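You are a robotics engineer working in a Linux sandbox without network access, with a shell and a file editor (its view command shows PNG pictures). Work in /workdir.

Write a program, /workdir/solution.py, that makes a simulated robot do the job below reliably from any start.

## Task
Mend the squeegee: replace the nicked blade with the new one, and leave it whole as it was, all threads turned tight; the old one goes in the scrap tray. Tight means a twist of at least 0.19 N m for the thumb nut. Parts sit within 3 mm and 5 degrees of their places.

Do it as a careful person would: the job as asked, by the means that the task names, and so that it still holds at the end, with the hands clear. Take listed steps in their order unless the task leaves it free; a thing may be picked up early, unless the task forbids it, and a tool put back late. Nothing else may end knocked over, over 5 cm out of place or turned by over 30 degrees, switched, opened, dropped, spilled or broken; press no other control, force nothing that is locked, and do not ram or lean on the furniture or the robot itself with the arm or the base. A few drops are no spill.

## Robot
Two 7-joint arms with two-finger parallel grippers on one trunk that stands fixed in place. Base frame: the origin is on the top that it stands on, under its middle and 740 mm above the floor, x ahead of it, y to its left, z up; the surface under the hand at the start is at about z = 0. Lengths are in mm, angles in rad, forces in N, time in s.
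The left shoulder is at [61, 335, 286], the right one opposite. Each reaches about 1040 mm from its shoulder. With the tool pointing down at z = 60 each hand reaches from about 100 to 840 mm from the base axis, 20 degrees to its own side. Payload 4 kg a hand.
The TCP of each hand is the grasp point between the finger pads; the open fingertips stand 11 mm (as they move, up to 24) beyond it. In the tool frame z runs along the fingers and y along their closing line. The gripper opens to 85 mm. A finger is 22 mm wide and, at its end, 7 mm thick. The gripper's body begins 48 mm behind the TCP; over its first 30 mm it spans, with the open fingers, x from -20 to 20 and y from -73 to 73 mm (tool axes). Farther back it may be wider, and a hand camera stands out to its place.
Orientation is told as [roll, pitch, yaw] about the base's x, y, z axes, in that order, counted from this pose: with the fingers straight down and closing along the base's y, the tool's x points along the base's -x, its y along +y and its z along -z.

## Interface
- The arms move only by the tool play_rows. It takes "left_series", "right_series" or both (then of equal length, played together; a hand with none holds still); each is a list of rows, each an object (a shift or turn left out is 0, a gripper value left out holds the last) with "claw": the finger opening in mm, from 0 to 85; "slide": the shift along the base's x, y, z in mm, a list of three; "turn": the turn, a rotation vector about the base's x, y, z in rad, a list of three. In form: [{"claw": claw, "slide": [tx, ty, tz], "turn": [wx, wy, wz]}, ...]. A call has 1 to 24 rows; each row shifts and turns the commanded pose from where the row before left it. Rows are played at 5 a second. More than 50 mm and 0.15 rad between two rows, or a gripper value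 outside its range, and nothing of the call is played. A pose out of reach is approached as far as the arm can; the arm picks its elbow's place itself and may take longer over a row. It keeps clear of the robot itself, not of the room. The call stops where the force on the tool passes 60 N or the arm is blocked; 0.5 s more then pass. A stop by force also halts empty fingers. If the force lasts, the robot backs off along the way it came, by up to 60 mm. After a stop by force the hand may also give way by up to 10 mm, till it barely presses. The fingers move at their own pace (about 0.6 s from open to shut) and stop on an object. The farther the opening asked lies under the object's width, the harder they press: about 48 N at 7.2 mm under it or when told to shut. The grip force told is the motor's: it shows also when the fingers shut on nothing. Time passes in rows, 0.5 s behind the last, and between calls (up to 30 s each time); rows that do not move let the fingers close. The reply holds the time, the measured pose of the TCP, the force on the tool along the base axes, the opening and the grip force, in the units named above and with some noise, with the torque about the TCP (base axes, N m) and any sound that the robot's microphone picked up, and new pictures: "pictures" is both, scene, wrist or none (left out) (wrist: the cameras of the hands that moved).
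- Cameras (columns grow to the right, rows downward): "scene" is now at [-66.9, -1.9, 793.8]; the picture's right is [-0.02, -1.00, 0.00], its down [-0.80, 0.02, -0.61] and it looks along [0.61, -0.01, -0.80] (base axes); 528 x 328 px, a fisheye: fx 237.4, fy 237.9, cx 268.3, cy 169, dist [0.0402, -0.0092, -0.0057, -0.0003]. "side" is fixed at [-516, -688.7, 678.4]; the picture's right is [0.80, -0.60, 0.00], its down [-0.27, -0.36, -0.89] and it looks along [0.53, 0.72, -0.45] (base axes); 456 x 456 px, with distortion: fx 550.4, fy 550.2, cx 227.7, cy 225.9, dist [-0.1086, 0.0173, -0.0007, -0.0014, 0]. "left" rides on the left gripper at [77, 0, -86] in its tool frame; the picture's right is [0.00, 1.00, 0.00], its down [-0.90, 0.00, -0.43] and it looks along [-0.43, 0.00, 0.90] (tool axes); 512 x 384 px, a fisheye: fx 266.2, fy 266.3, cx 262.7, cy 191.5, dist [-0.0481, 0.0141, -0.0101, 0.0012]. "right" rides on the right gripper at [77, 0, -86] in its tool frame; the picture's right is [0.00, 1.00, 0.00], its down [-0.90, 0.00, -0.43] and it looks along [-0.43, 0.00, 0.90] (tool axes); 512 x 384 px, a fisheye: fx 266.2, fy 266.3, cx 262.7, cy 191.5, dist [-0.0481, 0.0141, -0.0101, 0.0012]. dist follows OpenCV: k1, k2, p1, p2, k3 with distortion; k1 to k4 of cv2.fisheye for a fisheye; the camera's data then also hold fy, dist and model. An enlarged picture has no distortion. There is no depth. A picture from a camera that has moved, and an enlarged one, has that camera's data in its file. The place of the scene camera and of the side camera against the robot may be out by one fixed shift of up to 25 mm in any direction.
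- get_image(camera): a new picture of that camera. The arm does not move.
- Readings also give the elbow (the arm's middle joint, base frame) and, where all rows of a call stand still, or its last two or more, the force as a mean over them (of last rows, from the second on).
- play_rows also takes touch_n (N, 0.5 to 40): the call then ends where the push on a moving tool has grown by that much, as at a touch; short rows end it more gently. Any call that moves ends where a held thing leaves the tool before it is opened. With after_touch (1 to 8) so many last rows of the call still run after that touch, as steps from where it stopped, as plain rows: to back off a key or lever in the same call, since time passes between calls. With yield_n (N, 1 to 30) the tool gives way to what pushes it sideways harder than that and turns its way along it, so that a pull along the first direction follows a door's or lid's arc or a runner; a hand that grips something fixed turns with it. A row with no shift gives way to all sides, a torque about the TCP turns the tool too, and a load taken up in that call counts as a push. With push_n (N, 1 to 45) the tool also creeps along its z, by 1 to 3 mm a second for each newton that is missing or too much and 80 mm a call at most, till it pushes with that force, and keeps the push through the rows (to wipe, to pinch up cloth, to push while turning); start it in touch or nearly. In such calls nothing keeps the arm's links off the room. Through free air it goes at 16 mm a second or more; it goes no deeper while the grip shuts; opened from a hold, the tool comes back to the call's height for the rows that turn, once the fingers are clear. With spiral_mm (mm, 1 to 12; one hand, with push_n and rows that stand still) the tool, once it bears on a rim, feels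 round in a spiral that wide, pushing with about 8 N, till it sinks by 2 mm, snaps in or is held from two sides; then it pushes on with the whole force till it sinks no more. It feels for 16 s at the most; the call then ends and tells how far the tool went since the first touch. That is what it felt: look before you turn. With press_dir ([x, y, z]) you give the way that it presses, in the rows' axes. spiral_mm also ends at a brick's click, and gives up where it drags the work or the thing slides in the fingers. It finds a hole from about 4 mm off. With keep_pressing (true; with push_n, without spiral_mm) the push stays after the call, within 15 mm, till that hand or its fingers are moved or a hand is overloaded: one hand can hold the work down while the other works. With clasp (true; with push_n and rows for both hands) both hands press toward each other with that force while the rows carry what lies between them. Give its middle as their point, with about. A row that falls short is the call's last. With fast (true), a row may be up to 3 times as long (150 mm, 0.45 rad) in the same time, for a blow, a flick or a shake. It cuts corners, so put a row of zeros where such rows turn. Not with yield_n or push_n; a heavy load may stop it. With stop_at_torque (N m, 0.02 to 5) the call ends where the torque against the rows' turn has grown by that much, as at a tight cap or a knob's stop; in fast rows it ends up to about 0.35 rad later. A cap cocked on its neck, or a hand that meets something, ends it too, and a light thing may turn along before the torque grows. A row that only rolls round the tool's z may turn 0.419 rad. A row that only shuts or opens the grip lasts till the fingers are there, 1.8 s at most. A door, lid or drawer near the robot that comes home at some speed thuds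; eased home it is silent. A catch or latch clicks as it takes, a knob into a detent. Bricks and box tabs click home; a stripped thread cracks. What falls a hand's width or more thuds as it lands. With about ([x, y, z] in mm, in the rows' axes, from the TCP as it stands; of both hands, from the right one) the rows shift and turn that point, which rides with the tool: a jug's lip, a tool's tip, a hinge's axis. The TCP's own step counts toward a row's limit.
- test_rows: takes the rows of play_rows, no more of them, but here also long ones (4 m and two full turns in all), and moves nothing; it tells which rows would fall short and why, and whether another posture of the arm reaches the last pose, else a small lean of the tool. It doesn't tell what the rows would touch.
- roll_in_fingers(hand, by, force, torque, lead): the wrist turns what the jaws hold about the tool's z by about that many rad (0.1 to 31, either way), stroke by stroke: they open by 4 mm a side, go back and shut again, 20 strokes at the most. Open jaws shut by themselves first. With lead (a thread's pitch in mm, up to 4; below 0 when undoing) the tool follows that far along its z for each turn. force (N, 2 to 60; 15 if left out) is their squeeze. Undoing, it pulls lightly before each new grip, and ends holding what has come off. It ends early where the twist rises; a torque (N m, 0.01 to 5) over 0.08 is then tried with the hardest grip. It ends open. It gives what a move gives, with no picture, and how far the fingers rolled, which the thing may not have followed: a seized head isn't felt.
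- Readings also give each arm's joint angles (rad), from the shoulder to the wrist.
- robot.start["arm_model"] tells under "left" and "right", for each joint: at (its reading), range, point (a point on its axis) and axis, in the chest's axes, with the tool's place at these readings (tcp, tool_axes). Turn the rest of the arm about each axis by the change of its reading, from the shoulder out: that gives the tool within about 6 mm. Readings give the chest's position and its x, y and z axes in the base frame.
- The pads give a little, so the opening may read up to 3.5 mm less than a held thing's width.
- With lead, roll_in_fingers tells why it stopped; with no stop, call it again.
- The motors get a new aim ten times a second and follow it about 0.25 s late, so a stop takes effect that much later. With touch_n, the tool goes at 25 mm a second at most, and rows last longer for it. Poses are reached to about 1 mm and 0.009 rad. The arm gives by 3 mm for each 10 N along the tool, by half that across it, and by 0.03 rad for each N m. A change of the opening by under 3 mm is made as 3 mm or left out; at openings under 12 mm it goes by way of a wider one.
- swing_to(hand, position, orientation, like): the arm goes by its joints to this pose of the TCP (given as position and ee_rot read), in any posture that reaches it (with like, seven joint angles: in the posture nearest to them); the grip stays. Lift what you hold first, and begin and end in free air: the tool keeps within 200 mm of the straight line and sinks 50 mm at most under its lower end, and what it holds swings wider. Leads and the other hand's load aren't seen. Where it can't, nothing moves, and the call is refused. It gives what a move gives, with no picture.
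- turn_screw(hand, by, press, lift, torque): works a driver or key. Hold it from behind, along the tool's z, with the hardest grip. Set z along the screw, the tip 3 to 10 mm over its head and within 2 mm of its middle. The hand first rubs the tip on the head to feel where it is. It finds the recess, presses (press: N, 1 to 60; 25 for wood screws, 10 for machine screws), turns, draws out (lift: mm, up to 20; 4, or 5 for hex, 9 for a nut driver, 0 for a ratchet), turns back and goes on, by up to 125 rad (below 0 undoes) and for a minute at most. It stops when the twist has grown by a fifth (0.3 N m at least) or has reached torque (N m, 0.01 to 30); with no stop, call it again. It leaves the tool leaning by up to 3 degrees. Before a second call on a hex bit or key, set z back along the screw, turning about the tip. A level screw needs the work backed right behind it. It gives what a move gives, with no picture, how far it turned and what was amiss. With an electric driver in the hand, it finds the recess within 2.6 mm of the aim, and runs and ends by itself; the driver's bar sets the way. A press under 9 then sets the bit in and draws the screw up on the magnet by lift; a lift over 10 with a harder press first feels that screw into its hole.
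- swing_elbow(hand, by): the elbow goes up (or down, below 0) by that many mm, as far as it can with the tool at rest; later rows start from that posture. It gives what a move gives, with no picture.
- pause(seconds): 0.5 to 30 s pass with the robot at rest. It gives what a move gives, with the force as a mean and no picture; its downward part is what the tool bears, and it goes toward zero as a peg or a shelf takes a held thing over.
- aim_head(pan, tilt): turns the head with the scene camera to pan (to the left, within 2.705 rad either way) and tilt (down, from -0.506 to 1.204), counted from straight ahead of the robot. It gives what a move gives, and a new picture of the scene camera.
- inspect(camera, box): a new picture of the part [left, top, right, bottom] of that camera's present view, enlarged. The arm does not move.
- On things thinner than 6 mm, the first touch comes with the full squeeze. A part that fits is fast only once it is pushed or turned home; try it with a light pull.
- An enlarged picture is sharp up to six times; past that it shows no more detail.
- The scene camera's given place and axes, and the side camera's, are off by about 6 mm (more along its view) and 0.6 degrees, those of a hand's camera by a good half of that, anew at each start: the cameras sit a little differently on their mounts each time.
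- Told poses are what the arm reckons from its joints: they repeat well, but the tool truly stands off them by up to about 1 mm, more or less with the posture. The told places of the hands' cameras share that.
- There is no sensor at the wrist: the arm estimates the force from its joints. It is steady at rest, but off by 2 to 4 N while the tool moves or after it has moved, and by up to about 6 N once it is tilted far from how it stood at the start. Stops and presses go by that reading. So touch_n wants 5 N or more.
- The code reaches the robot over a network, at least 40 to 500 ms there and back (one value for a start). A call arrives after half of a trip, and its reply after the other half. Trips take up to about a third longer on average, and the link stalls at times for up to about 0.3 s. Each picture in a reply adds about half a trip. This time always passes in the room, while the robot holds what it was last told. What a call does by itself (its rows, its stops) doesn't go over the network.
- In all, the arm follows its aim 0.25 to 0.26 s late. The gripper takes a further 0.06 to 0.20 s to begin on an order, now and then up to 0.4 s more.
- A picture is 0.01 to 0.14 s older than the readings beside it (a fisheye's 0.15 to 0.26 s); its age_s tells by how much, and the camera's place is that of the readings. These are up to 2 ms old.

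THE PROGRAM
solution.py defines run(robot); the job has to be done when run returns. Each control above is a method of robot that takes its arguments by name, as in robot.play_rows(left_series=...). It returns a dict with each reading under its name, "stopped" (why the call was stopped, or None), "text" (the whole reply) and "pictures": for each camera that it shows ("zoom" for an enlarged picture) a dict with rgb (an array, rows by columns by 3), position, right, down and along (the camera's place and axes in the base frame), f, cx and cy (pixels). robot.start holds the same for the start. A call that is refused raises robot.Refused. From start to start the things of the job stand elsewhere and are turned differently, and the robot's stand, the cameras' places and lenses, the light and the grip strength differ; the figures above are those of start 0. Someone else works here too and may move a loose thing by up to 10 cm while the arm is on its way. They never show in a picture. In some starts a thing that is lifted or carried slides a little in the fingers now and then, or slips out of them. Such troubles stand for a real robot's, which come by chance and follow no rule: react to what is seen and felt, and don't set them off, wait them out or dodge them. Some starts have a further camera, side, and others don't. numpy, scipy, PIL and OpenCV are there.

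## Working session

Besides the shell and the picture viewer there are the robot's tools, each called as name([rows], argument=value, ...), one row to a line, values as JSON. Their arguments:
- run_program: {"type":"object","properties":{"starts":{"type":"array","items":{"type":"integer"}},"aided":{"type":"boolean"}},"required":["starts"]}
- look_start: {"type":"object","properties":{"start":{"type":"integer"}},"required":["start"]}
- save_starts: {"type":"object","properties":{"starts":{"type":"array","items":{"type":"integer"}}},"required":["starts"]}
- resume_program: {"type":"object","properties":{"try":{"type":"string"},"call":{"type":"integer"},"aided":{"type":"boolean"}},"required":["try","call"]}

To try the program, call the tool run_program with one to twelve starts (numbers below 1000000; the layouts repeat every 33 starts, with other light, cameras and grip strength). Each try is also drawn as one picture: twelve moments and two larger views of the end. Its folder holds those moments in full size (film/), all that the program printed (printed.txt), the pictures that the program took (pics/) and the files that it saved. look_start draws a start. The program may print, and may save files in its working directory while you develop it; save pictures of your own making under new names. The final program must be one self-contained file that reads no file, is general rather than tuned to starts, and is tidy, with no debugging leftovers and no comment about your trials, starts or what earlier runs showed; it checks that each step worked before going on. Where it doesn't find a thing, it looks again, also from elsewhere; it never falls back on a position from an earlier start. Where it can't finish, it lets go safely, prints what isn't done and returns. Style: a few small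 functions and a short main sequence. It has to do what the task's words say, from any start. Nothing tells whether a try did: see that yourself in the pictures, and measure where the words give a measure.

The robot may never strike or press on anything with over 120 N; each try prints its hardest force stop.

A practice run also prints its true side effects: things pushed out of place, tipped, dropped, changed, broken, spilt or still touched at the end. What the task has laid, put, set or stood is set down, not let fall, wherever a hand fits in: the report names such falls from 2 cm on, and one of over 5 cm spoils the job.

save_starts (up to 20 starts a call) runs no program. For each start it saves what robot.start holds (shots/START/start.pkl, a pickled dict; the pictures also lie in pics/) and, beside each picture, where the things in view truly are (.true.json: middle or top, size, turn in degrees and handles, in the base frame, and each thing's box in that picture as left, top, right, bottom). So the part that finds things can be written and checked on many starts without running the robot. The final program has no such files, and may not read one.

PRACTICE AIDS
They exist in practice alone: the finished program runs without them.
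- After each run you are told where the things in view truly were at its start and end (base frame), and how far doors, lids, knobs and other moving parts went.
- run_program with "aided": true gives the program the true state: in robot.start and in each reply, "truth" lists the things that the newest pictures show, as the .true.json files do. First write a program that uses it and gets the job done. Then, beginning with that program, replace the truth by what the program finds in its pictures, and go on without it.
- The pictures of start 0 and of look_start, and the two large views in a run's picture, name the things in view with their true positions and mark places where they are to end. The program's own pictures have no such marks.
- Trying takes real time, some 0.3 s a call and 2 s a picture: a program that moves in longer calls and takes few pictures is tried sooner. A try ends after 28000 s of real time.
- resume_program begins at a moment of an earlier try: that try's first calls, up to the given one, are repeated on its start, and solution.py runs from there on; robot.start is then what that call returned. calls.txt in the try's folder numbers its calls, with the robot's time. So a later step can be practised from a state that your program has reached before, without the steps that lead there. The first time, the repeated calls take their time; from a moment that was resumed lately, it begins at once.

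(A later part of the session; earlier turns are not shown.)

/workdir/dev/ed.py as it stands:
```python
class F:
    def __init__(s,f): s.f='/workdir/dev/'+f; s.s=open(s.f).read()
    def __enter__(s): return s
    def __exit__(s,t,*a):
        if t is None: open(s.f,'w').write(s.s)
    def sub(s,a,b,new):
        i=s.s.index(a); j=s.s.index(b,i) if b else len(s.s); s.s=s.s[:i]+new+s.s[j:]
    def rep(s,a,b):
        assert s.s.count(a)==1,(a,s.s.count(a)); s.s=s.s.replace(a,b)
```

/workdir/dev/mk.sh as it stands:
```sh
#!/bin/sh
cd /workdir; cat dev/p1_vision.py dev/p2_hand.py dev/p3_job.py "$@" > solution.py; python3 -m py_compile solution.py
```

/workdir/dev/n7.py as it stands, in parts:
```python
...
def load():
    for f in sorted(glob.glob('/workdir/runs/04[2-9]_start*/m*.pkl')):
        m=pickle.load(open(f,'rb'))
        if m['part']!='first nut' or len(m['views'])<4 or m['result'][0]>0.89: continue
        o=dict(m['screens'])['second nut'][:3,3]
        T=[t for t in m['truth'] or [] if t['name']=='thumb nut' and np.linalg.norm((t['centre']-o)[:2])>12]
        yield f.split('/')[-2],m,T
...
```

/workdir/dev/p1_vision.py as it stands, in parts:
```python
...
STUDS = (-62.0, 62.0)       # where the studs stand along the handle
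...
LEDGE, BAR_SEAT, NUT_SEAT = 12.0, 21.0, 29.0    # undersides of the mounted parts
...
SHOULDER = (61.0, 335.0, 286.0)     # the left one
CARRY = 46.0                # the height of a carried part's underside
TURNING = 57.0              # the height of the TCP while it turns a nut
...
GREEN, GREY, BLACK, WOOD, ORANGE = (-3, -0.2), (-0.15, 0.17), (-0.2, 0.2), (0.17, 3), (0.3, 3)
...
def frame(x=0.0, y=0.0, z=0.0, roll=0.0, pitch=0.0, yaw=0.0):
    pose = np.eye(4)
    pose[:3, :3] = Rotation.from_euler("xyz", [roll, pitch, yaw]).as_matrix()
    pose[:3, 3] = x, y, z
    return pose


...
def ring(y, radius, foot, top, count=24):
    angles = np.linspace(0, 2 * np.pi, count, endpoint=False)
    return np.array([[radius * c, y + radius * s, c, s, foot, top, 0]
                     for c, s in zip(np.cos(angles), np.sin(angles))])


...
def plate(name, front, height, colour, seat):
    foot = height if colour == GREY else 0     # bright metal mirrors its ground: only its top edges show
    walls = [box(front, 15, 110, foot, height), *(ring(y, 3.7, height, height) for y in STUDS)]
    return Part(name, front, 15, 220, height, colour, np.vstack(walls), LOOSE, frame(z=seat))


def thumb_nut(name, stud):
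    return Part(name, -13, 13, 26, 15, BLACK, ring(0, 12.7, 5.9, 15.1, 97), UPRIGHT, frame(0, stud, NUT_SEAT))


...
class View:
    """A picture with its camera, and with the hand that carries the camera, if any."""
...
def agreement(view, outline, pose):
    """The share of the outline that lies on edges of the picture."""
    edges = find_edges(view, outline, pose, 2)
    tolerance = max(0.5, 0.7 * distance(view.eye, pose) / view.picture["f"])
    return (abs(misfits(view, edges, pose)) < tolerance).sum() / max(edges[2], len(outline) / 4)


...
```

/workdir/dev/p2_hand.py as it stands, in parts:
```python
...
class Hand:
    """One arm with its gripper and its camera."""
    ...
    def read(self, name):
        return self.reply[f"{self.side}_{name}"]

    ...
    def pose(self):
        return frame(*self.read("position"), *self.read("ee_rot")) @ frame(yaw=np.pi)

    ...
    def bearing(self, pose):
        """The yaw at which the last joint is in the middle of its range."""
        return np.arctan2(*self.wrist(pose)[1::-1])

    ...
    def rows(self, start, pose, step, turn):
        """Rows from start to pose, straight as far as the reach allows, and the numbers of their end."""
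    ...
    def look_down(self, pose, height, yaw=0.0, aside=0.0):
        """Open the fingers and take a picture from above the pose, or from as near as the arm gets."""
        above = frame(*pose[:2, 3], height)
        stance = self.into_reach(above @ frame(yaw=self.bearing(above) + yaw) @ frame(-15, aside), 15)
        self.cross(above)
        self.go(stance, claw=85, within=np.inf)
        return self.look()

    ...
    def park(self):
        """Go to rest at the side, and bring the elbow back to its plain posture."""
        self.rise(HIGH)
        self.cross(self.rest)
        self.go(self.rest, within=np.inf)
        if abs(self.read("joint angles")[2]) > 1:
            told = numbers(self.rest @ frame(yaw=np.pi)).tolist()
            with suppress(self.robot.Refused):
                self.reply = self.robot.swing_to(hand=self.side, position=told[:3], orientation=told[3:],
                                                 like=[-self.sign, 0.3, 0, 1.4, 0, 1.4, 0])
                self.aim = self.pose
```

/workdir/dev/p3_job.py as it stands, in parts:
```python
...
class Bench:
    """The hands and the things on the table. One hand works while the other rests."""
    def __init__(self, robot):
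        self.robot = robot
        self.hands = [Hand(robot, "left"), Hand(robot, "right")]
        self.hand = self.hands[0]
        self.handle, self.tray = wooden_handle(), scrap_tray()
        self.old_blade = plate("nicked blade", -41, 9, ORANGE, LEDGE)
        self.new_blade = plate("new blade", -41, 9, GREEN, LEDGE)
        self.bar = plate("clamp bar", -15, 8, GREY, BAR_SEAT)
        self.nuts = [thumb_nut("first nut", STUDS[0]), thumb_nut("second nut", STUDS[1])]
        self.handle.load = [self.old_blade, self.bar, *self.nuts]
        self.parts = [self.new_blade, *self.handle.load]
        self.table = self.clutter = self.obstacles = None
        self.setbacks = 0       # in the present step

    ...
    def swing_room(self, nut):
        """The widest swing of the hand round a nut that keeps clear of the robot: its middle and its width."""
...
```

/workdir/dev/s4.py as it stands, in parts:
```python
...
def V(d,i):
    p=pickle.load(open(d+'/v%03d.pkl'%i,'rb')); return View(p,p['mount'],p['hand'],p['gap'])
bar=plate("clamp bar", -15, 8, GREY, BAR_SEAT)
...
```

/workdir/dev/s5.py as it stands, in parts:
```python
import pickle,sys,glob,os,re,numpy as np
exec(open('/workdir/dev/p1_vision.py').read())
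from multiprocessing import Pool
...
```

View /workdir/runs/064_start300/film.png

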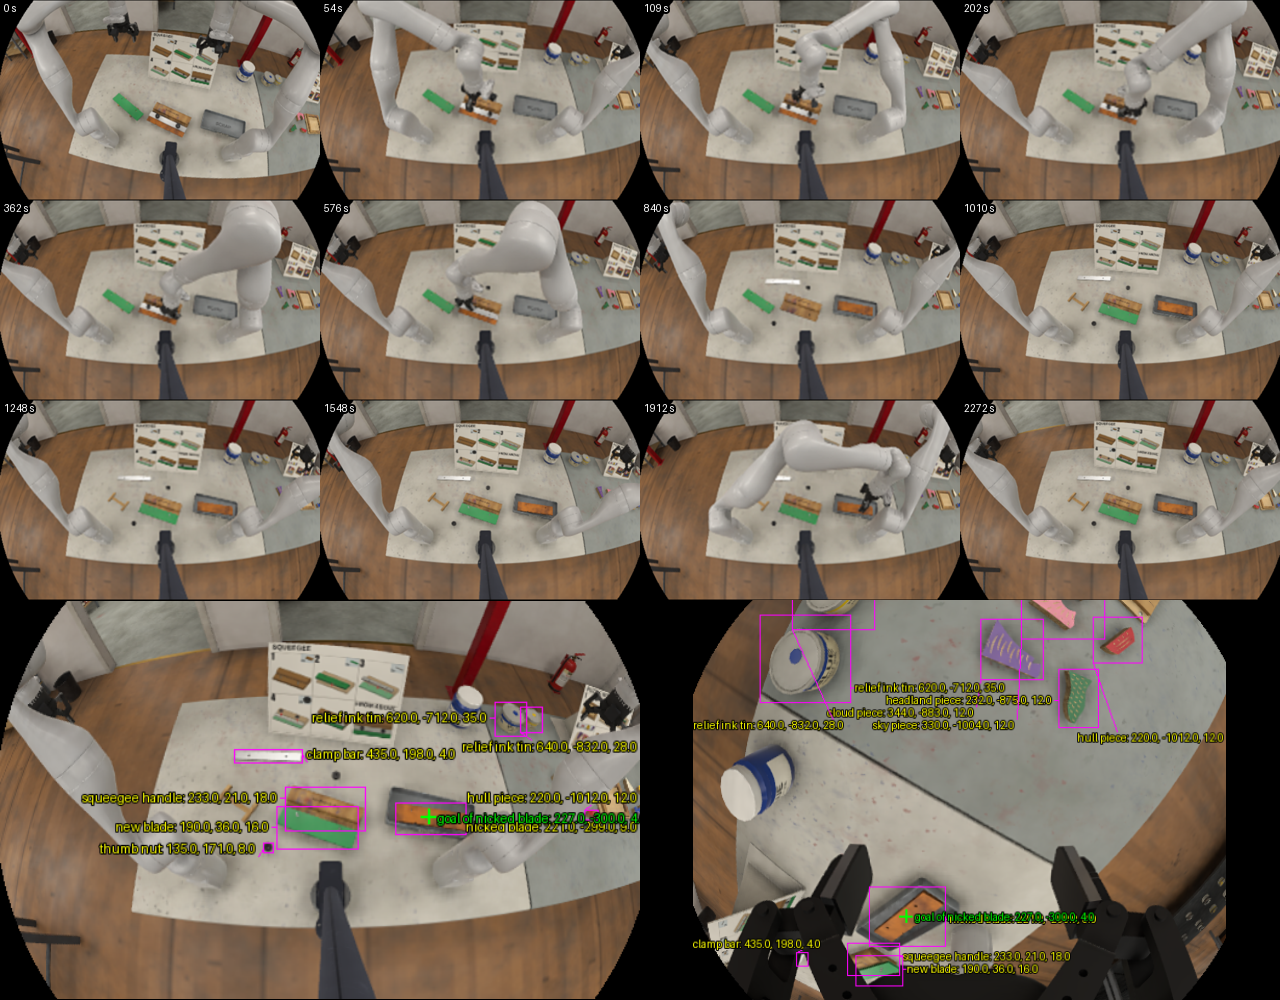

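```bash
cd /workdir/runs; cat ../dev/sheet.py; ls 064_start300 064_start300/pics | head -20; ls 064_start300/pics | tail -6; cat 064_start300/pics/$(ls 064_start300/pics | grep json | tail -1); tail -30 064_start300/calls.txt | tr '\n' ';'
```

```text
import glob,json,sys,numpy as np
from PIL import Image,ImageDraw
d,a,b,out=sys.argv[1],int(sys.argv[2]),int(sys.argv[3]),sys.argv[4]
calls=[l.split() for l in open(d+'/calls.txt')]
ic=[(c[0],c[1]) for c in calls if c[3] in('get_image','aim_head')]
fs=sorted((f for f in glob.glob(d+'/pics/*.png')),key=lambda f:int(f.split('/')[-1].split('_')[0]))
fs=[f for f in fs if not f.split('/')[-1].startswith('000')]
S=[(f,c) for f,c in zip(fs,ic) if a<=float(c[1])<=b][:30]
W=Image.new('RGB',(5*288,(len(S)+4)//5*216))
for i,(f,c) in enumerate(S):
    im=Image.open(f).resize((288,216),3); ImageDraw.Draw(im).text((2,2),'%s %s %s'%(*c,f.split('/')[-1][:-4]),fill='red'); W.paste(im,(i%5*288,i//5*216))
W.save(out)
064_start300:
calls.txt
film
film.png
pics
printed.txt
solution.py

064_start300/pics:
000_left.json
000_left.png
000_right.json
000_right.png
000_scene.json
000_scene.png
000_side.json
000_side.png
013_scene.json
013_scene.png
021_left.json
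992_left.json
992_left.png
995_left.json
995_left.png
998_left.json
998_left.png
{"position": [219.8, -331.3, 406.0], "right": [-0.9881, -0.1538, -0.0002], "down": [-0.1391, 0.8926, 0.4289], "along": [-0.0658, 0.4238, -0.9033], "f": 266.2, "cx": 262.7, "cy": 191.5, "fy": 266.3, "dist": [-0.0481, 0.0141, -0.0101, 0.0012], "model": "fisheye", "age_s": 0.16}1103 2219.3 s get_image;1104 2221.8 s play_rows;1105 2222.9 s pause;1106 2223.1 s get_image;1107 2226.3 s play_rows;1108 2227.5 s pause;1109 2227.7 s get_image;1110 2230.8 s play_rows;1111 2232.0 s pause;1112 2232.2 s get_image;1113 2235.4 s play_rows;1114 2238.1 s play_rows;1115 2240.5 s play_rows;1116 2242.4 s play_rows;1117 2244.4 s play_rows;1118 2244.6 s test_rows;1119 2247.5 s play_rows;1120 2249.2 s play_rows;1121 2251.0 s play_rows;1122 2253.7 s play_rows;1123 2254.9 s pause;1124 2255.1 s get_image;1125 2256.5 s play_rows;1126 2259.6 s play_rows;1127 2262.2 s play_rows;1128 2264.6 s play_rows;1129 2266.3 s play_rows;1130 2269.2 s play_rows;1131 2271.2 s play_rows;1132 2272.1 s play_rows;
```

```bash
cd /workdir/runs; python3 ../dev/sheet.py 064_start300 940 1200 /tmp/a.png
```

```text
(no output)
```

View /tmp/a.png

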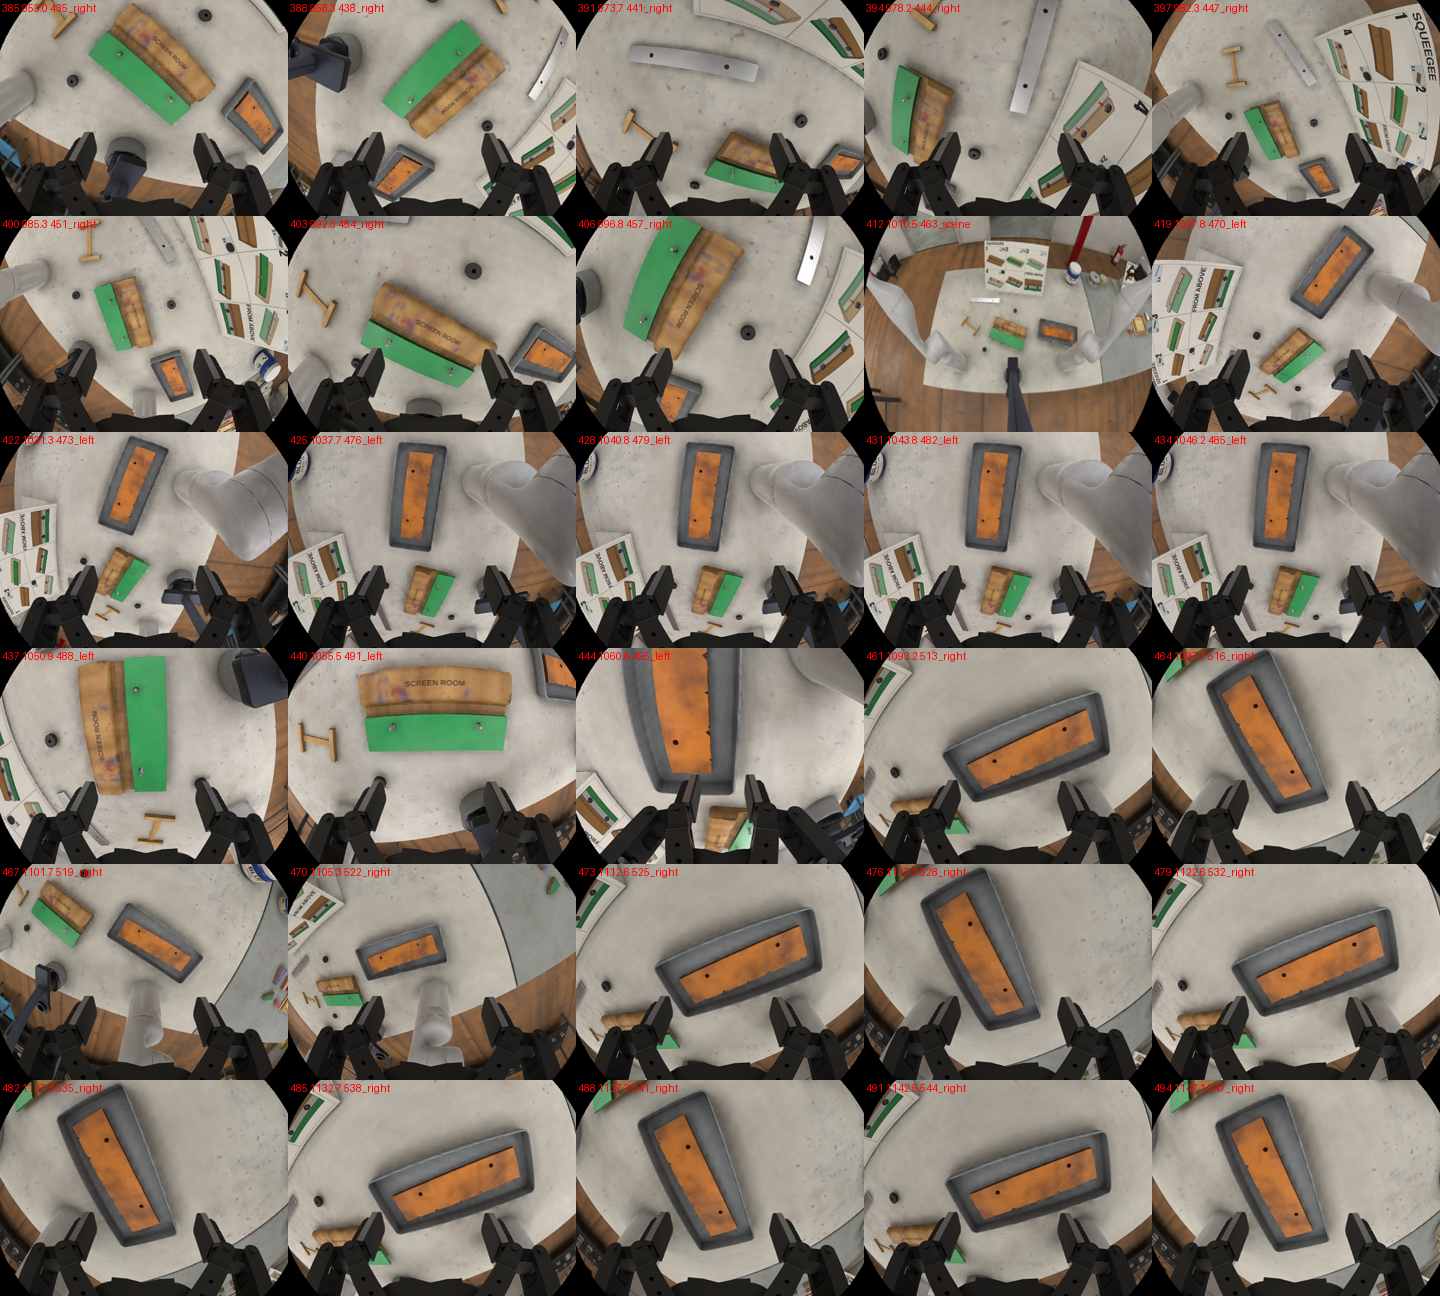

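View /workdir/runs/064_start297/film.png

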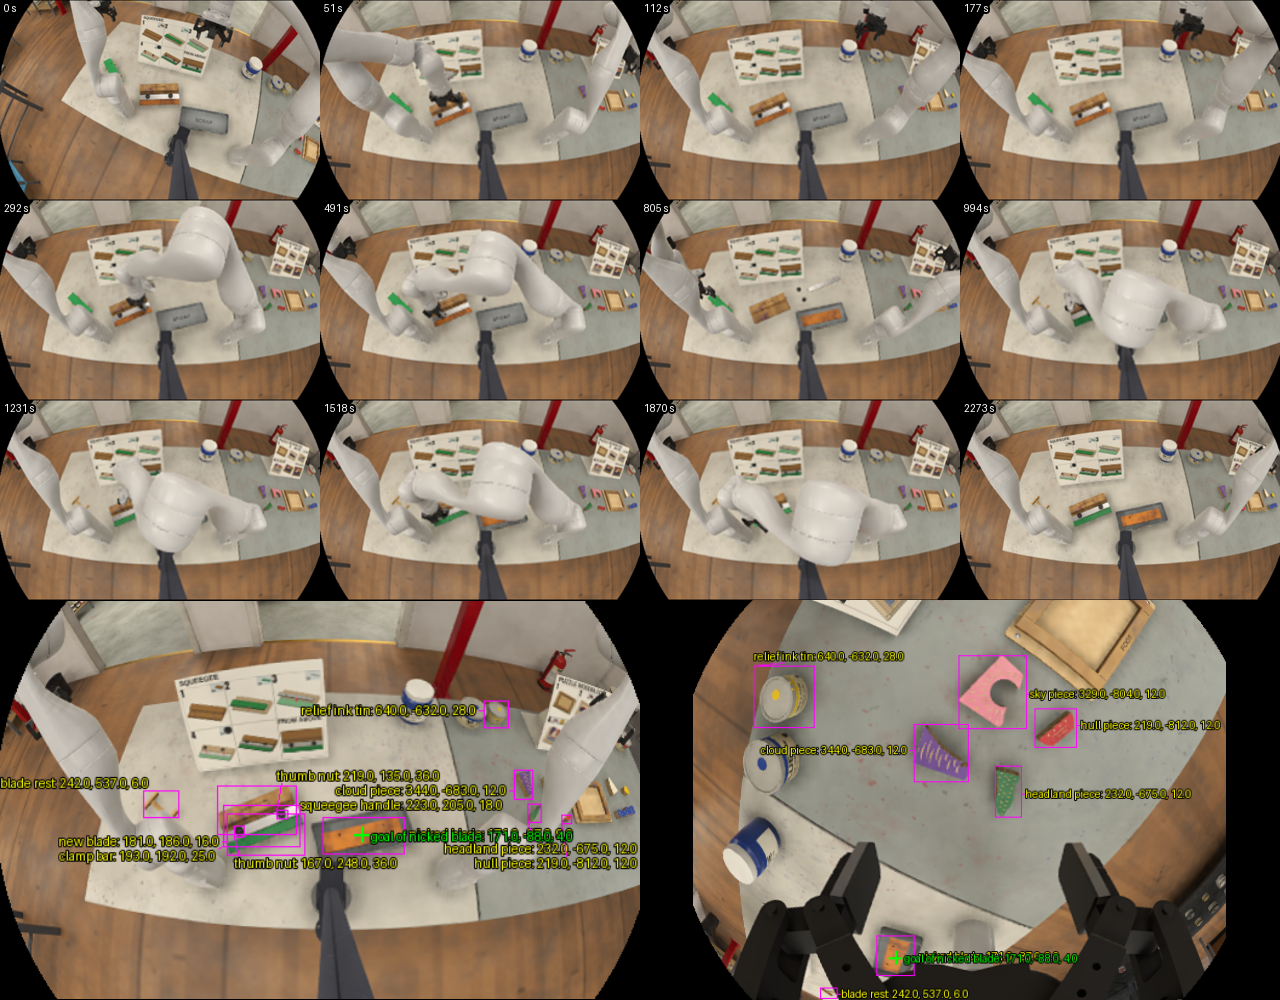

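```bash
cd /workdir/runs; awk '{print $1,$2,$4}' 064_start297/calls.txt | awk '$3=="swing_to"||$3=="test_rows"||$3=="aim_head"{printf "%s:%d:%s ",$1,$2,substr($3,1,2)}'; echo; awk '{print $1,$2,$4}' 064_start311/calls.txt | awk '$3=="swing_to"||$3=="test_rows"||$3=="aim_head"{printf "%s:%d:%s ",$1,$2,substr($3,1,2)}'; echo; grep -c "did not get there\|no room" 0[3-6]*/printed.txt | grep -v ":0"
```

```text
7:17:sw 9:19:ai 62:117:sw 96:172:sw 112:196:te 134:364:te 161:404:te 162:405:te 163:405:te 164:405:te 165:405:te 166:405:te 167:405:te 168:405:te 169:405:te 170:405:te 171:405:te 172:405:te 207:598:te 208:598:te 235:642:te 284:728:te 341:831:te 342:831:te 343:831:te 344:831:te 345:831:te 346:831:te 347:831:te 348:831:te 349:831:te 350:831:te 351:831:te 352:831:te 353:832:te 354:832:te 355:832:te 361:846:te 391:897:te 433:964:te 472:1026:te 499:1064:te 500:1065:te 501:1065:te 502:1065:te 503:1065:te 504:1065:te 505:1065:te 506:1065:te 507:1065:te 508:1065:te 509:1065:te 510:1065:te 511:1065:te 535:1210:te 536:1211:te 537:1211:te 538:1211:te 539:1211:te 540:1211:te 541:1211:te 542:1211:te 543:1211:te 544:1211:te 545:1211:te 546:1212:te 547:1212:te 616:1320:te 617:1320:te 644:1358:te 645:1359:te 646:1359:te 647:1359:te 648:1359:te 649:1359:te 650:1359:te 651:1359:te 652:1359:te 653:1359:te 654:1359:te 655:1359:te 656:1360:te 657:1360:te 658:1360:te 659:1360:te 660:1360:te 661:1360:te 662:1360:te 663:1360:te 664:1360:te 665:1360:te 673:1390:sw 695:1421:te 696:1421:te 697:1421:te 698:1422:te 699:1422:te 700:1422:te 701:1422:te 702:1422:te 703:1422:te 704:1422:te 705:1422:te 706:1422:te 715:1439:sw 768:1514:te 769:1514:te 770:1514:te 771:1514:te 772:1514:te 773:1514:te 774:1515:te 775:1515:te 776:1515:te 777:1515:te 778:1515:te 779:1515:te 788:1532:sw 840:1602:te 841:1602:te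 842:1602:te 843:1602:te 844:1602:te 845:1602:te 846:1602:te 847:1602:te 848:1602:te 849:1602:te 850:1603:te 851:1603:te 860:1619:sw 912:1688:te 913:1688:te 914:1688:te 915:1688:te 916:1688:te 917:1689:te 918:1689:te 919:1689:te 920:1689:te 921:1689:te 922:1689:te 923:1689:te 932:1706:sw 984:1776:te 985:1776:te 986:1776:te 987:1776:te 988:1776:te 989:1776:te 990:1776:te 991:1776:te 992:1777:te 993:1777:te 994:1777:te 995:1777:te 1004:1794:sw 1057:1869:te 1058:1869:te 1059:1869:te 1060:1869:te 1061:1869:te 1062:1869:te 1063:1869:te 1064:1869:te 1065:1870:te 1066:1870:te 1067:1870:te 1068:1870:te 1077:1886:sw 1129:1954:te 1130:1954:te 1131:1954:te 1132:1955:te 1133:1955:te 1134:1955:te 1135:1955:te 1136:1955:te 1137:1955:te 1138:1955:te 1139:1955:te 1140:1955:te 1162:2089:te 1163:2089:te 1164:2089:te 1165:2090:te 1166:2090:te 1167:2090:te 1168:2090:te 1169:2090:te 1170:2090:te 1171:2090:te 1172:2090:te 1173:2090:te 
7:16:sw 9:18:ai 36:71:sw 63:119:sw 64:120:ai 132:226:te 155:395:te 182:434:te 205:602:te 233:649:te 282:737:te 339:841:te 340:841:te 341:841:te 342:841:te 343:841:te 344:841:te 345:841:te 346:842:te 347:842:te 348:842:te 349:842:te 350:842:te 356:853:te 420:959:te 462:1026:te 506:1094:te 533:1134:te 547:1259:te 616:1368:te 643:1408:te 657:1528:te 
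035_start212/printed.txt:1
037_start231/printed.txt:1
037_start245/printed.txt:1
037_start262/printed.txt:1
054_start24/printed.txt:1
058_start9/printed.txt:1
064_start297/printed.txt:7
064_start311/printed.txt:1
```

```bash
cd /workdir/dev; cat > x6.py <<'EOF'

def experiment(robot):
    h=Hand(robot,'right'); over=frame(167,247,TURNING)
    def st(tag): print(tag,h.read('position'),h.read('ee_rot'),h.read('joint angles'),h.read('elbow'))
    def test(width=4.4):
        middle=over@frame(yaw=h.bearing(over)); rows,place=[],h.place
        for yaw in np.linspace(-.5,.5,12)*(width+.4):
            leg,place=h.rows(place,middle@frame(yaw=yaw),110,.8); rows+=leg
        print('   ',width,len(rows),robot.test_rows(right_series=rows)['text'][:420].replace('\n',' | '))
    st('start'); test(); test(1)
    for by in(60,60,-40,-40,200):
        try:
            h.reply=robot.swing_elbow(hand='right',by=by); st('elbow %d'%by); print('      ',[l for l in h.reply['text'].split('\n') if 'elbow' in l and '[' not in l]); test()
        except robot.Refused as e: print(e)
EOF
./mk.sh dev/p9_debug.py dev/x6.py; python3 - <<'EOF'
import pickle,glob
s=pickle.load(open(sorted(glob.glob('/workdir/shots/*/start.pkl'))[0],'rb'))
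m=s['arm_model']['right']
print(m if len(str(m))<1500 else str(m)[:1500])
EOF
```

```text
{'at': [0.94824, 0.44576, 0.10332, 1.15698, -0.0452, 1.5406, 2.289], 'range': [[-3.05433, 3.05433], [-2.19911, 2.19911], [-3.05433, 3.05433], [0.03491, 2.53073], [-3.05433, 3.05433], [-2.04204, 2.04204], [-3.05433, 3.05433]], 'point': [[60.0, -330.0, -128.3], [64.4, -333.1, 0.0], [122.4, -263.2, 189.9], [170.5, -185.3, 379.4], [302.6, -24.1, 372.9], [372.1, 55.8, 369.7], [371.9, 56.1, 202.3]], 'axis': [[0.0, 0.0, 1.0], [-0.8124, 0.5831, 0.0], [-0.2514, -0.3503, -0.9023], [-0.7538, 0.6556, -0.0445], [-0.6569, -0.7534, 0.0299], [-0.7537, 0.6572, 0.0008], [0.0004, -0.0007, 1.0]], 'slides': [False, False, False, False, False, False, False], 'tcp': [371.8, 56.2, 60.2], 'tool_axes': [[-1.0, -0.001, 0.0004], [-0.001, 1.0, 0.0007], [-0.0004, 0.0007, -1.0]]}
```

resume_program(try="064_start297", call=643)

```text
start 297: the program ran to its end; ended at 1367 s after 12 calls; force stops 0; side effects: none; picture: runs/065_start297/film.png
truly, at the start (base frame, mm): squeegee handle middle [223.0, 203.0, 18.0], turned -64.0 degrees; new blade middle [242.0, 537.0, 17.0], turned -124.0 degrees; clamp bar middle [194.0, 189.0, 25.0], turned -64.0 degrees; thumb nut middle [167.0, 245.0, 36.0], turned -64.0 degrees; thumb nut middle [221.0, 133.0, 36.0], turned -64.0 degrees; nicked blade middle [182.0, 183.0, 16.0], turned -64.0 degrees; scrap top [171.0, -88.0, 4.0], turned -77.0 degrees; blade rest middle [242.0, 537.0, 6.0], turned -124.0 degrees; leaflet middle [495.0, 228.0, 133.0], turned -83.0 degrees; scrap tray middle [171.0, -88.0, 15.0], turned -77.0 degrees
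truly, at the end (base frame, mm): squeegee handle middle [222.0, 204.0, 18.0], turned -65.0 degrees; new blade middle [181.0, 185.0, 16.0], turned -65.0 degrees; clamp bar middle [192.0, 192.0, 25.0], turned -65.0 degrees; thumb nut middle [166.0, 247.0, 42.0], turned 160.0 degrees; thumb nut middle [218.0, 134.0, 36.0], turned 152.0 degrees; nicked blade middle [171.0, -87.0, 9.0], turned -77.0 degrees; scrap top [171.0, -88.0, 4.0], turned -77.0 degrees; leaflet middle [495.0, 228.0, 133.0], turned -83.0 degrees; blade rest middle [242.0, 537.0, 6.0], turned -124.0 degrees; scrap tray middle [171.0, -88.0, 15.0], turned -77.0 degrees
start [173.5, 235.6, 97.0] [-0.003, 0.004, -1.04] [1.693, 0.888, 0.639, 1.312, 2.595, -1.115, -2.033] [27.1, -2.9, 547.8]
    4.4 15 right hand would fall short: row 2, 3, 4, 5, 6, 7, 8, 9, 11, 12, 13, 14, 15 (row 2: the arm would meet the robot's body; short by 5.0 mm and 0.401 rad; another posture of the arm reaches the last pose)
    1 13 right hand would fall short: row 2, 3, 4, 11, 12, 13 (row 2: the arm would meet the robot's body; short by 8.0 mm and 0.262 rad; no clear posture reaches the last pose from here; it does with the tool turned by [-0.122, 0.227, 0.0] rad about the base axes)
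elbow 60 [173.6, 235.8, 97.4] [-0.003, 0.004, -1.04] [1.545, 0.838, 0.339, 1.306, 2.848, -1.047, -2.206] [74.1, -15.9, 566.0]
       []
    4.4 15 right hand would fall short: row 2, 3, 4, 5, 6, 7, 8, 9, 11, 12, 13, 14, 15 (row 2: the arm would meet the robot's body; short by 5.0 mm and 0.401 rad; another posture of the arm reaches the last pose)
elbow 60 [173.4, 235.8, 97.3] [-0.003, 0.004, -1.04] [1.424, 0.824, 0.105, 1.299, 3.046, -1.023, -2.344] [110.9, -25.1, 570.9]
       []
    4.4 15 right hand would fall short: row 2, 3, 4, 5, 6, 7, 8, 9, 11, 12, 13, 14, 15 (row 2: the arm would meet the robot's body; short by 5.0 mm and 0.401 rad; another posture of the arm reaches the last pose)
elbow -40 [173.3, 235.5, 97.1] [-0.003, 0.004, -1.04] [1.759, 0.927, 0.787, 1.316, 2.471, -1.166, -1.955] [4.2, 4.9, 534.8]
       []
    4.4 15 right hand would fall short: row 2, 3, 4, 5, 6, 7, 8, 9, 11, 12, 13, 14, 15 (row 2: the arm would meet the robot's body; short by 5.0 mm and 0.401 rad; another posture of the arm reaches the last pose)
elbow -40 [173.1, 235.7, 97.3] [-0.003, 0.004, -1.04] [1.787, 0.949, 0.855, 1.316, 2.417, -1.196, -1.922] [-7.0, 8.0, 527.0]
       []
    4.4 15 right hand would fall short: row 2, 3, 4, 5, 6, 7, 8, 9, 11, 12, 13, 14, 15 (row 2: the arm would meet the robot's body; short by 6.0 mm and 0.401 rad; another posture of the arm reaches the last pose)
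elbow 200 [173.1, 236.2, 97.6] [-0.003, 0.004, -1.04] [1.576, 0.843, 0.396, 1.307, 2.8, -1.056, -2.171] [64.2, -14.1, 564.0]
       []
    4.4 15 right hand would fall short: row 2, 3, 4, 5, 6, 7, 8, 9, 11, 12, 13, 14, 15 (row 2: the arm would meet the robot's body; short by 5.0 mm and 0.401 rad; another posture of the arm reaches the last pose)
```

```bash
cd /workdir/dev; python3 - <<'EOF'
import pickle,glob
for f in sorted(glob.glob('/workdir/shots/*/start.pkl'),key=lambda s:int(s.split('/')[-2]))[:33]:
    s=pickle.load(open(f,'rb')); print(f.split('/')[-2],s['left_joint angles'],s['right_joint angles'])
print(s['arm_model']['left']['axis'][0],s['arm_model']['right']['axis'][0])
from ed import F
with F('p2_hand.py') as f:
    f.rep('''"""Go to rest at the side, and bring the elbow back to its plain posture."""''','''"""Go to rest at the side, and bring the arm back to its plain posture."""''')
    f.rep('''if abs(self.read("joint angles")[2]) > 1:''','''if abs(np.subtract(self.read("joint angles"), PLAIN_POSTURE)).max() > 1:''')
    f.rep('''self.reply = self.robot.swing_to(hand=self.side, position=told[:3], orientation=told[3:],
                                                 like=[-self.sign, 0.3, 0, 1.4, 0, 1.4, 0])''','''self.reply = self.robot.swing_to(hand=self.side, position=told[:3], orientation=told[3:],
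                                                 like=PLAIN_POSTURE)''')
with F('p1_vision.py') as f:
    f.rep('''CARRY = 46.0 ''','''PLAIN_POSTURE = [-1.0, 0.4, 0.0, 1.2, 0.0, 1.5, 0.0]    # the joints of either arm at rest
CARRY = 46.0 ''')
EOF
grep -h " swing " ../runs/0[3-6]*/log.txt | awk '{$1="";$2="";print}' | cut -c1-110 | sort | awk 'NR%4==0' | head -20
cat > x6.py <<'EOF'

def experiment(robot):
    b=Bench(robot); h=b.hand=b.hands[1]; over=frame(167,247,TURNING); nut=b.nuts[0]; nut.pose=over
    def st(tag): print(tag,h.read('position'),h.read('ee_rot'),h.read('joint angles'),h.read('elbow'))
    st('start'); h.park(); st('parked')
    for yaw in(-.8,.8): h.look_down(over,96,yaw); st('look')
    print(b.swing_room(nut)[1]); h.park(); st('parked')
EOF
./mk.sh dev/p9_debug.py dev/x6.py
```

```text
0 [0.124, 0.351, 0.688, 1.541, -0.225, 1.333, -2.555] [0.948, 0.445, 0.103, 1.157, -0.045, 1.541, 2.288]
1 [-0.696, 0.592, -1.662, 1.602, 0.588, 1.593, 2.173] [0.19, 0.405, -0.524, 1.414, 0.201, 1.375, 2.426]
2 [0.784, 0.428, -0.063, 1.51, 0.028, 1.204, 2.292] [0.08, 0.398, 0.75, 1.491, -0.274, 1.361, -2.454]
3 [-0.251, 0.503, -0.784, 1.522, 0.365, 1.267, 2.56] [-0.014, 0.372, -0.717, 1.447, 0.244, 1.414, 2.433]
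4 [0.394, 0.654, -0.304, 1.03, 0.183, 1.48, 2.487] [-0.063, 0.456, 0.703, 1.347, -0.291, 1.442, -2.389]
5 [-0.168, 0.253, 0.536, 1.454, -0.131, 1.468, -2.438] [0.876, 0.391, 0.058, 1.239, -0.021, 1.511, 2.318]
6 [-0.152, 0.257, -0.642, 1.688, 0.161, 1.248, 2.613] [-0.066, 0.358, -0.7, 1.607, 0.241, 1.264, 2.466]
7 [-0.105, 0.365, -0.754, 1.597, 0.258, 1.281, 2.45] [-0.286, 0.258, -0.843, 1.524, 0.194, 1.445, 2.578]
8 [-0.009, 0.398, -0.663, 1.639, 0.26, 1.194, 2.429] [-0.524, 0.389, -1.244, 1.576, 0.372, 1.443, 2.398]
9 [0.262, 0.162, 0.613, 1.794, -0.099, 1.216, -2.761] [0.75, 0.382, -0.049, 1.573, 0.021, 1.187, 2.339]
10 [0.187, 0.429, -0.527, 1.489, 0.22, 1.281, 2.403] [-0.848, 0.705, -1.58, 1.665, 0.707, 1.504, 2.351]
11 [0.054, 0.264, -0.48, 1.524, 0.124, 1.384, 2.599] [-0.377, 0.562, -0.976, 1.562, 0.478, 1.276, 2.473]
12 [-0.26, 0.351, -0.915, 1.585, 0.281, 1.346, 2.454] [-0.632, 0.372, -1.241, 1.756, 0.367, 1.279, 2.445]
13 [-0.009, 0.326, -0.651, 1.452, 0.199, 1.429, 2.496] [-0.01, 0.391, -0.66, 1.628, 0.253, 1.21, 2.436]
14 [-0.321, 0.288, 0.482, 1.398, -0.133, 1.489, -2.344] [0.78, 0.367, -0.04, 1.424, 0.017, 1.351, 2.321]
15 [-0.817, 0.686, -1.613, 1.559, 0.686, 1.606, 2.361] [0.059, 0.408, -0.632, 1.555, 0.25, 1.258, 2.414]
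16 [-0.033, 0.284, -0.592, 1.557, 0.161, 1.349, 2.566] [-0.428, 0.567, -1.052, 1.545, 0.503, 1.321, 2.457]
17 [0.346, 0.777, -0.278, 0.829, 0.192, 1.555, 2.594] [0.147, 0.415, 0.876, 1.321, -0.314, 1.545, -2.447]
18 [-0.597, 0.51, -1.44, 1.635, 0.508, 1.45, 2.253] [-0.103, 0.36, -0.71, 1.674, 0.251, 1.203, 2.473]
19 [0.307, 0.41, -0.428, 1.234, 0.166, 1.534, 2.435] [0.616, 0.48, 0.995, 1.656, -0.422, 1.239, -2.67]
20 [0.279, 0.602, -0.436, 0.967, 0.243, 1.618, 2.508] [-0.674, 0.62, -1.407, 1.52, 0.611, 1.517, 2.409]
21 [-0.901, 0.611, -1.45, 1.747, 0.621, 1.358, 2.468] [0.236, 0.44, -0.494, 1.447, 0.211, 1.307, 2.398]
22 [-0.079, 0.316, -0.7, 1.504, 0.204, 1.4, 2.508] [-0.48, 0.515, -1.004, 1.616, 0.452, 1.262, 2.538]
23 [-0.108, 0.298, -0.621, 1.738, 0.188, 1.164, 2.573] [-0.429, 0.581, -1.1, 1.508, 0.524, 1.372, 2.435]
24 [0.922, 0.403, 0.147, 1.492, -0.058, 1.248, 2.381] [-0.162, 0.086, 0.449, 1.63, -0.037, 1.433, -2.525]
25 [0.346, 0.4, -0.34, 1.33, 0.131, 1.433, 2.463] [0.354, 0.567, 0.908, 1.468, -0.452, 1.326, -2.553]
26 [-0.538, 0.358, -1.194, 1.621, 0.337, 1.391, 2.445] [-0.007, 0.401, -0.665, 1.632, 0.262, 1.201, 2.426]
27 [-0.138, 0.22, -0.595, 1.67, 0.129, 1.288, 2.66] [0.012, 0.421, -0.674, 1.613, 0.278, 1.204, 2.398]
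28 [-0.387, 0.445, 0.349, 1.471, -0.155, 1.253, -2.389] [0.813, 0.667, -0.009, 0.991, 0.005, 1.484, 2.32]
29 [-0.377, 0.382, -0.792, 1.487, 0.274, 1.388, 2.712] [-0.003, 0.382, -0.651, 1.613, 0.243, 1.229, 2.449]
30 [1.864, -0.504, 1.164, 1.798, 0.461, 1.56, 2.384] [0.34, 0.471, -0.379, 1.475, 0.183, 1.229, 2.398]
31 [0.115, 0.305, 0.691, 1.742, -0.209, 1.169, -2.506] [0.513, 0.51, -0.206, 1.398, 0.105, 1.246, 2.416]
32 [0.145, 0.407, -0.567, 1.454, 0.222, 1.346, 2.416] [-0.621, 0.588, -1.344, 1.473, 0.572, 1.527, 2.436]
[0.0, 0.0, -1.0] [0.0, 0.0, 1.0]
  swing [339.3, -740.0, 339.9] [-0.363, 0.639, 1.229, 1.201, -0.599, 1.674, 0.45]
  swing [339.4, -740.0, 340.3] [-0.358, 0.648, 1.257, 1.203, -0.618, 1.684, 0.459]
  swing [339.4, -740.4, 339.7] [-0.363, 0.653, 1.255, 1.196, -0.62, 1.691, 0.461]
  swing [339.4, 740.3, 340.2] [-0.841, 0.452, 0.23, 1.171, -0.098, 1.534, 0.047]
  swing [339.5, -740.1, 340.0] [-0.37, 0.63, 1.208, 1.199, -0.586, 1.669, 0.44]
  swing [339.5, 739.8, 340.6] [-0.84, 0.447, 0.23, 1.178, -0.098, 1.527, 0.051]
  swing [339.5, 740.5, 340.0] [-0.848, 0.45, 0.216, 1.175, -0.093, 1.527, 0.047]
  swing [339.6, -739.8, 340.6] [-0.363, 0.641, 1.234, 1.199, -0.602, 1.679, 0.447]
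  swing [339.6, -740.1, 340.2] [-0.377, 0.632, 1.204, 1.196, -0.588, 1.676, 0.436]
  swing [339.6, -740.3, 339.9] [-0.361, 0.642, 1.237, 1.199, -0.604, 1.677, 0.45]
  swing [339.6, -740.5, 340.1] [-0.375, 0.628, 1.197, 1.197, -0.581, 1.669, 0.436]
  swing [339.6, 739.9, 340.4] [-0.848, 0.449, 0.215, 1.176, -0.091, 1.527, 0.049]
  swing [339.7, -739.7, 340.0] [-0.358, 0.639, 1.234, 1.204, -0.599, 1.672, 0.447]
  swing [339.7, -740.0, 340.2] [-0.372, 0.632, 1.211, 1.199, -0.592, 1.672, 0.44]
  swing [339.7, -740.1, 340.6] [-0.363, 0.641, 1.237, 1.199, -0.604, 1.679, 0.452]
  swing [339.7, -740.5, 340.5] [-0.379, 0.628, 1.194, 1.192, -0.579, 1.672, 0.431]
  swing [339.7, 739.6, 339.8] [-0.846, 0.45, 0.222, 1.176, -0.098, 1.529, 0.047]
  swing [339.7, 739.8, 340.4] [-0.845, 0.452, 0.223, 1.171, -0.098, 1.534, 0.047]
  swing [339.7, 740.4, 340.2] [-0.848, 0.45, 0.215, 1.175, -0.091, 1.529, 0.045]
  swing [339.8, -739.2, 340.5] [-0.358, 0.642, 1.243, 1.201, -0.604, 1.679, 0.452]
```

resume_program(try="064_start297", call=643)

```text
start 297: the program ran to its end; ended at 1410 s after 34 calls; force stops 0; side effects: none; picture: runs/066_start297/film.png
truly, at the start (base frame, mm): squeegee handle middle [223.0, 203.0, 18.0], turned -64.0 degrees; new blade middle [242.0, 537.0, 17.0], turned -124.0 degrees; clamp bar middle [194.0, 189.0, 25.0], turned -64.0 degrees; thumb nut middle [167.0, 245.0, 36.0], turned -64.0 degrees; thumb nut middle [221.0, 133.0, 36.0], turned -64.0 degrees; nicked blade middle [182.0, 183.0, 16.0], turned -64.0 degrees; scrap top [171.0, -88.0, 4.0], turned -77.0 degrees; blade rest middle [242.0, 537.0, 6.0], turned -124.0 degrees; leaflet middle [495.0, 228.0, 133.0], turned -83.0 degrees; scrap tray middle [171.0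, -88.0, 15.0], turned -77.0 degrees
truly, at the end (base frame, mm): squeegee handle middle [222.0, 204.0, 18.0], turned -65.0 degrees; new blade middle [181.0, 185.0, 16.0], turned -65.0 degrees; clamp bar middle [192.0, 192.0, 25.0], turned -65.0 degrees; thumb nut middle [166.0, 247.0, 42.0], turned 160.0 degrees; thumb nut middle [218.0, 134.0, 36.0], turned 152.0 degrees; nicked blade middle [171.0, -87.0, 9.0], turned -77.0 degrees; scrap top [171.0, -88.0, 4.0], turned -77.0 degrees; sky piece middle [329.0, -804.0, 12.0], turned -99.0 degrees; cloud piece middle [344.0, -683.0, 12.0], turned -78.0 degrees; headland piece middle [232.0, -675.0, 12.0], turned -73.0 degrees; hull piece middle [219.0, -812.0, 12.0], turned -104.0 degrees; blade rest middle [242.0, 537.0, 6.0], turned -124.0 degrees; relief ink tin middle [640.0, -632.0, 28.0], turned -67.0 degrees
start [173.5, 235.7, 97.1] [-0.004, 0.003, -1.04] [1.693, 0.888, 0.639, 1.312, 2.595, -1.115, -2.033] [26.7, -2.9, 548.1]
parked [340.2, -739.8, 340.0] [0.0, -0.002, 2.141] [-0.956, 0.449, 0.031, 1.171, -0.014, 1.524, -0.014] [161.1, -482.1, 665.0]
look [154.5, 237.8, 95.7] [-0.003, -0.002, -2.552] [1.131, 0.897, -0.541, 1.292, 0.469, 1.077, -1.134] [204.8, -36.8, 550.9]
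look [175.2, 234.1, 96.3] [0.0, 0.0, -1.002] [0.955, 1.012, -0.897, 1.281, 0.787, 1.208, 0.257] [270.9, -46.1, 513.0]
2.0
parked [340.5, -738.9, 340.6] [-0.003, 0.0, 2.143] [-1.018, 0.45, -0.075, 1.169, 0.03, 1.524, -0.049] [151.1, -488.0, 665.0]
```

```bash
cd /workdir/dev; cat > s6.py <<'EOF'
import pickle,sys,glob,os,re,numpy as np
exec(open('/workdir/dev/p1_vision.py').read())
from multiprocessing import Pool
cv2.setNumThreads(1)
P={'clamp bar':lambda:plate("clamp bar", -15, 8, GREY, BAR_SEAT),'new blade':lambda:plate("b", -41, 9, GREEN, LEDGE),'nicked blade':lambda:plate("b", -41, 9, ORANGE, LEDGE),'first nut':lambda:thumb_nut('n',0),'second nut':lambda:thumb_nut('n',0)}
def V(d,i,M):
    p=pickle.load(open(d+'/v%03d.pkl'%i,'rb')); v=View(p,p['mount'],p['hand'],p['gap'])
    v.screens=[replace(P[n](),pose=q) for n,q in M.get('screens',[]) if n in P and q is not None]; return v
bar=P['clamp bar']()
def job(d):
    out=[]
    for m in glob.glob(d+'/m*.pkl'):
        M=pickle.load(open(m,'rb'))
        if M['part']!='clamp bar' or M['result'][0]<0.55: continue
        t=[x for x in (M['truth'] or []) if x['name']=='clamp bar']; pose=M['result'][1]
        err=np.hypot(*(pose[:2,3]-t[0]['centre'][:2])) if t else (999 if M['truth'] else -1)
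        vs=[V(d,i,M) for i in M['views']]
        hs=[ring(y,3.7,8,8) for y in STUDS]
        out.append((m[8:],M['result'][0],err,t[0]['tilt'] if t else -1,pose[2,3],np.mean([agreement(v,np.vstack(hs),pose) for v in vs])))
    return out
ds=[d for d in sorted(glob.glob('../runs/0[3456]*')) if glob.glob(d+'/m*.pkl')]
with Pool(4) as Q: o=sum(Q.map(job,ds,1),[])
T=[e for e in o if 0<=e[2]<7]; Fa=[e for e in o if e[2]>=7]; U=[e for e in o if e[2]<0]
print(len(T),len(Fa),len(U))
f='%s a%.2f e%d t%d z%.0f holes %.2f'
for L,k in((T,1),(Fa,-1),(U,1)):
    print(np.histogram([e[5] for e in L],np.arange(0,1.11,.1))[0])
    for e in sorted(L,key=lambda e:k*e[5])[:12]: print(f%e)
EOF
time python3 s6.py
```

```text
359 54 175
[  0   1   0   2   2  18  42  57  87 141   9]
054_start22/m087.pkl a0.56 e2 t37 z29 holes 0.12
033_start110/m084.pkl a0.61 e4 t52 z-1 holes 0.30
033_start110/m089.pkl a0.61 e4 t52 z9 holes 0.33
060_start16/m164.pkl a0.60 e5 t53 z12 holes 0.47
060_start9/m192.pkl a0.76 e0 t180 z19 holes 0.48
060_start9/m200.pkl a0.77 e0 t180 z19 holes 0.51
060_start9/m209.pkl a0.80 e0 t180 z20 holes 0.51
054_start16/m139.pkl a0.64 e1 t33 z20 holes 0.52
047_start9/m047.pkl a0.88 e0 t180 z20 holes 0.53
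058_start24/m130.pkl a0.81 e1 t180 z20 holes 0.53
060_start9/m161.pkl a0.78 e0 t180 z19 holes 0.53
060_start14/m146.pkl a0.80 e0 t180 z20 holes 0.54
[15  2  1  0  2  3  7 10  5  9  0]
060_start3/m183.pkl a0.79 e387 t39 z27 holes 0.99
060_start3/m135.pkl a0.82 e381 t39 z25 holes 0.99
060_start3/m167.pkl a0.83 e387 t39 z26 holes 0.99
060_start3/m176.pkl a0.82 e386 t39 z28 holes 0.99
060_start3/m192.pkl a0.80 e388 t39 z29 holes 0.99
060_start3/m160.pkl a0.80 e386 t39 z28 holes 0.98
060_start3/m144.pkl a0.84 e384 t39 z23 holes 0.97
060_start3/m132.pkl a0.71 e381 t39 z24 holes 0.96
060_start3/m151.pkl a0.79 e385 t39 z25 holes 0.95
032_start110/m103.pkl a0.77 e381 t90 z29 holes 0.84
032_start113/m222.pkl a0.78 e590 t90 z-4 holes 0.82
032_start113/m212.pkl a0.75 e590 t90 z-5 holes 0.82
[ 0  0  0  0  1  0 24 54 36 56  4]
035_start211/m040.pkl a0.78 e-1 t-1 z20 holes 0.49
036_start228/m077.pkl a0.87 e-1 t-1 z21 holes 0.60
037_start244/m040.pkl a0.88 e-1 t-1 z21 holes 0.60
037_start233/m040.pkl a0.87 e-1 t-1 z20 holes 0.61
036_start222/m045.pkl a0.87 e-1 t-1 z21 holes 0.64
036_start226/m069.pkl a0.89 e-1 t-1 z20 holes 0.64
039_start277/m040.pkl a0.83 e-1 t-1 z20 holes 0.64
035_start218/m040.pkl a0.88 e-1 t-1 z21 holes 0.66
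034_start200/m069.pkl a0.90 e-1 t-1 z21 holes 0.67
034_start201/m040.pkl a0.92 e-1 t-1 z21 holes 0.68
034_start204/m045.pkl a0.92 e-1 t-1 z20 holes 0.68
035_start209/m095.pkl a0.87 e-1 t-1 z20 holes 0.69
real	0m8.094s
user	0m8.663s
sys	0m1.653s
```

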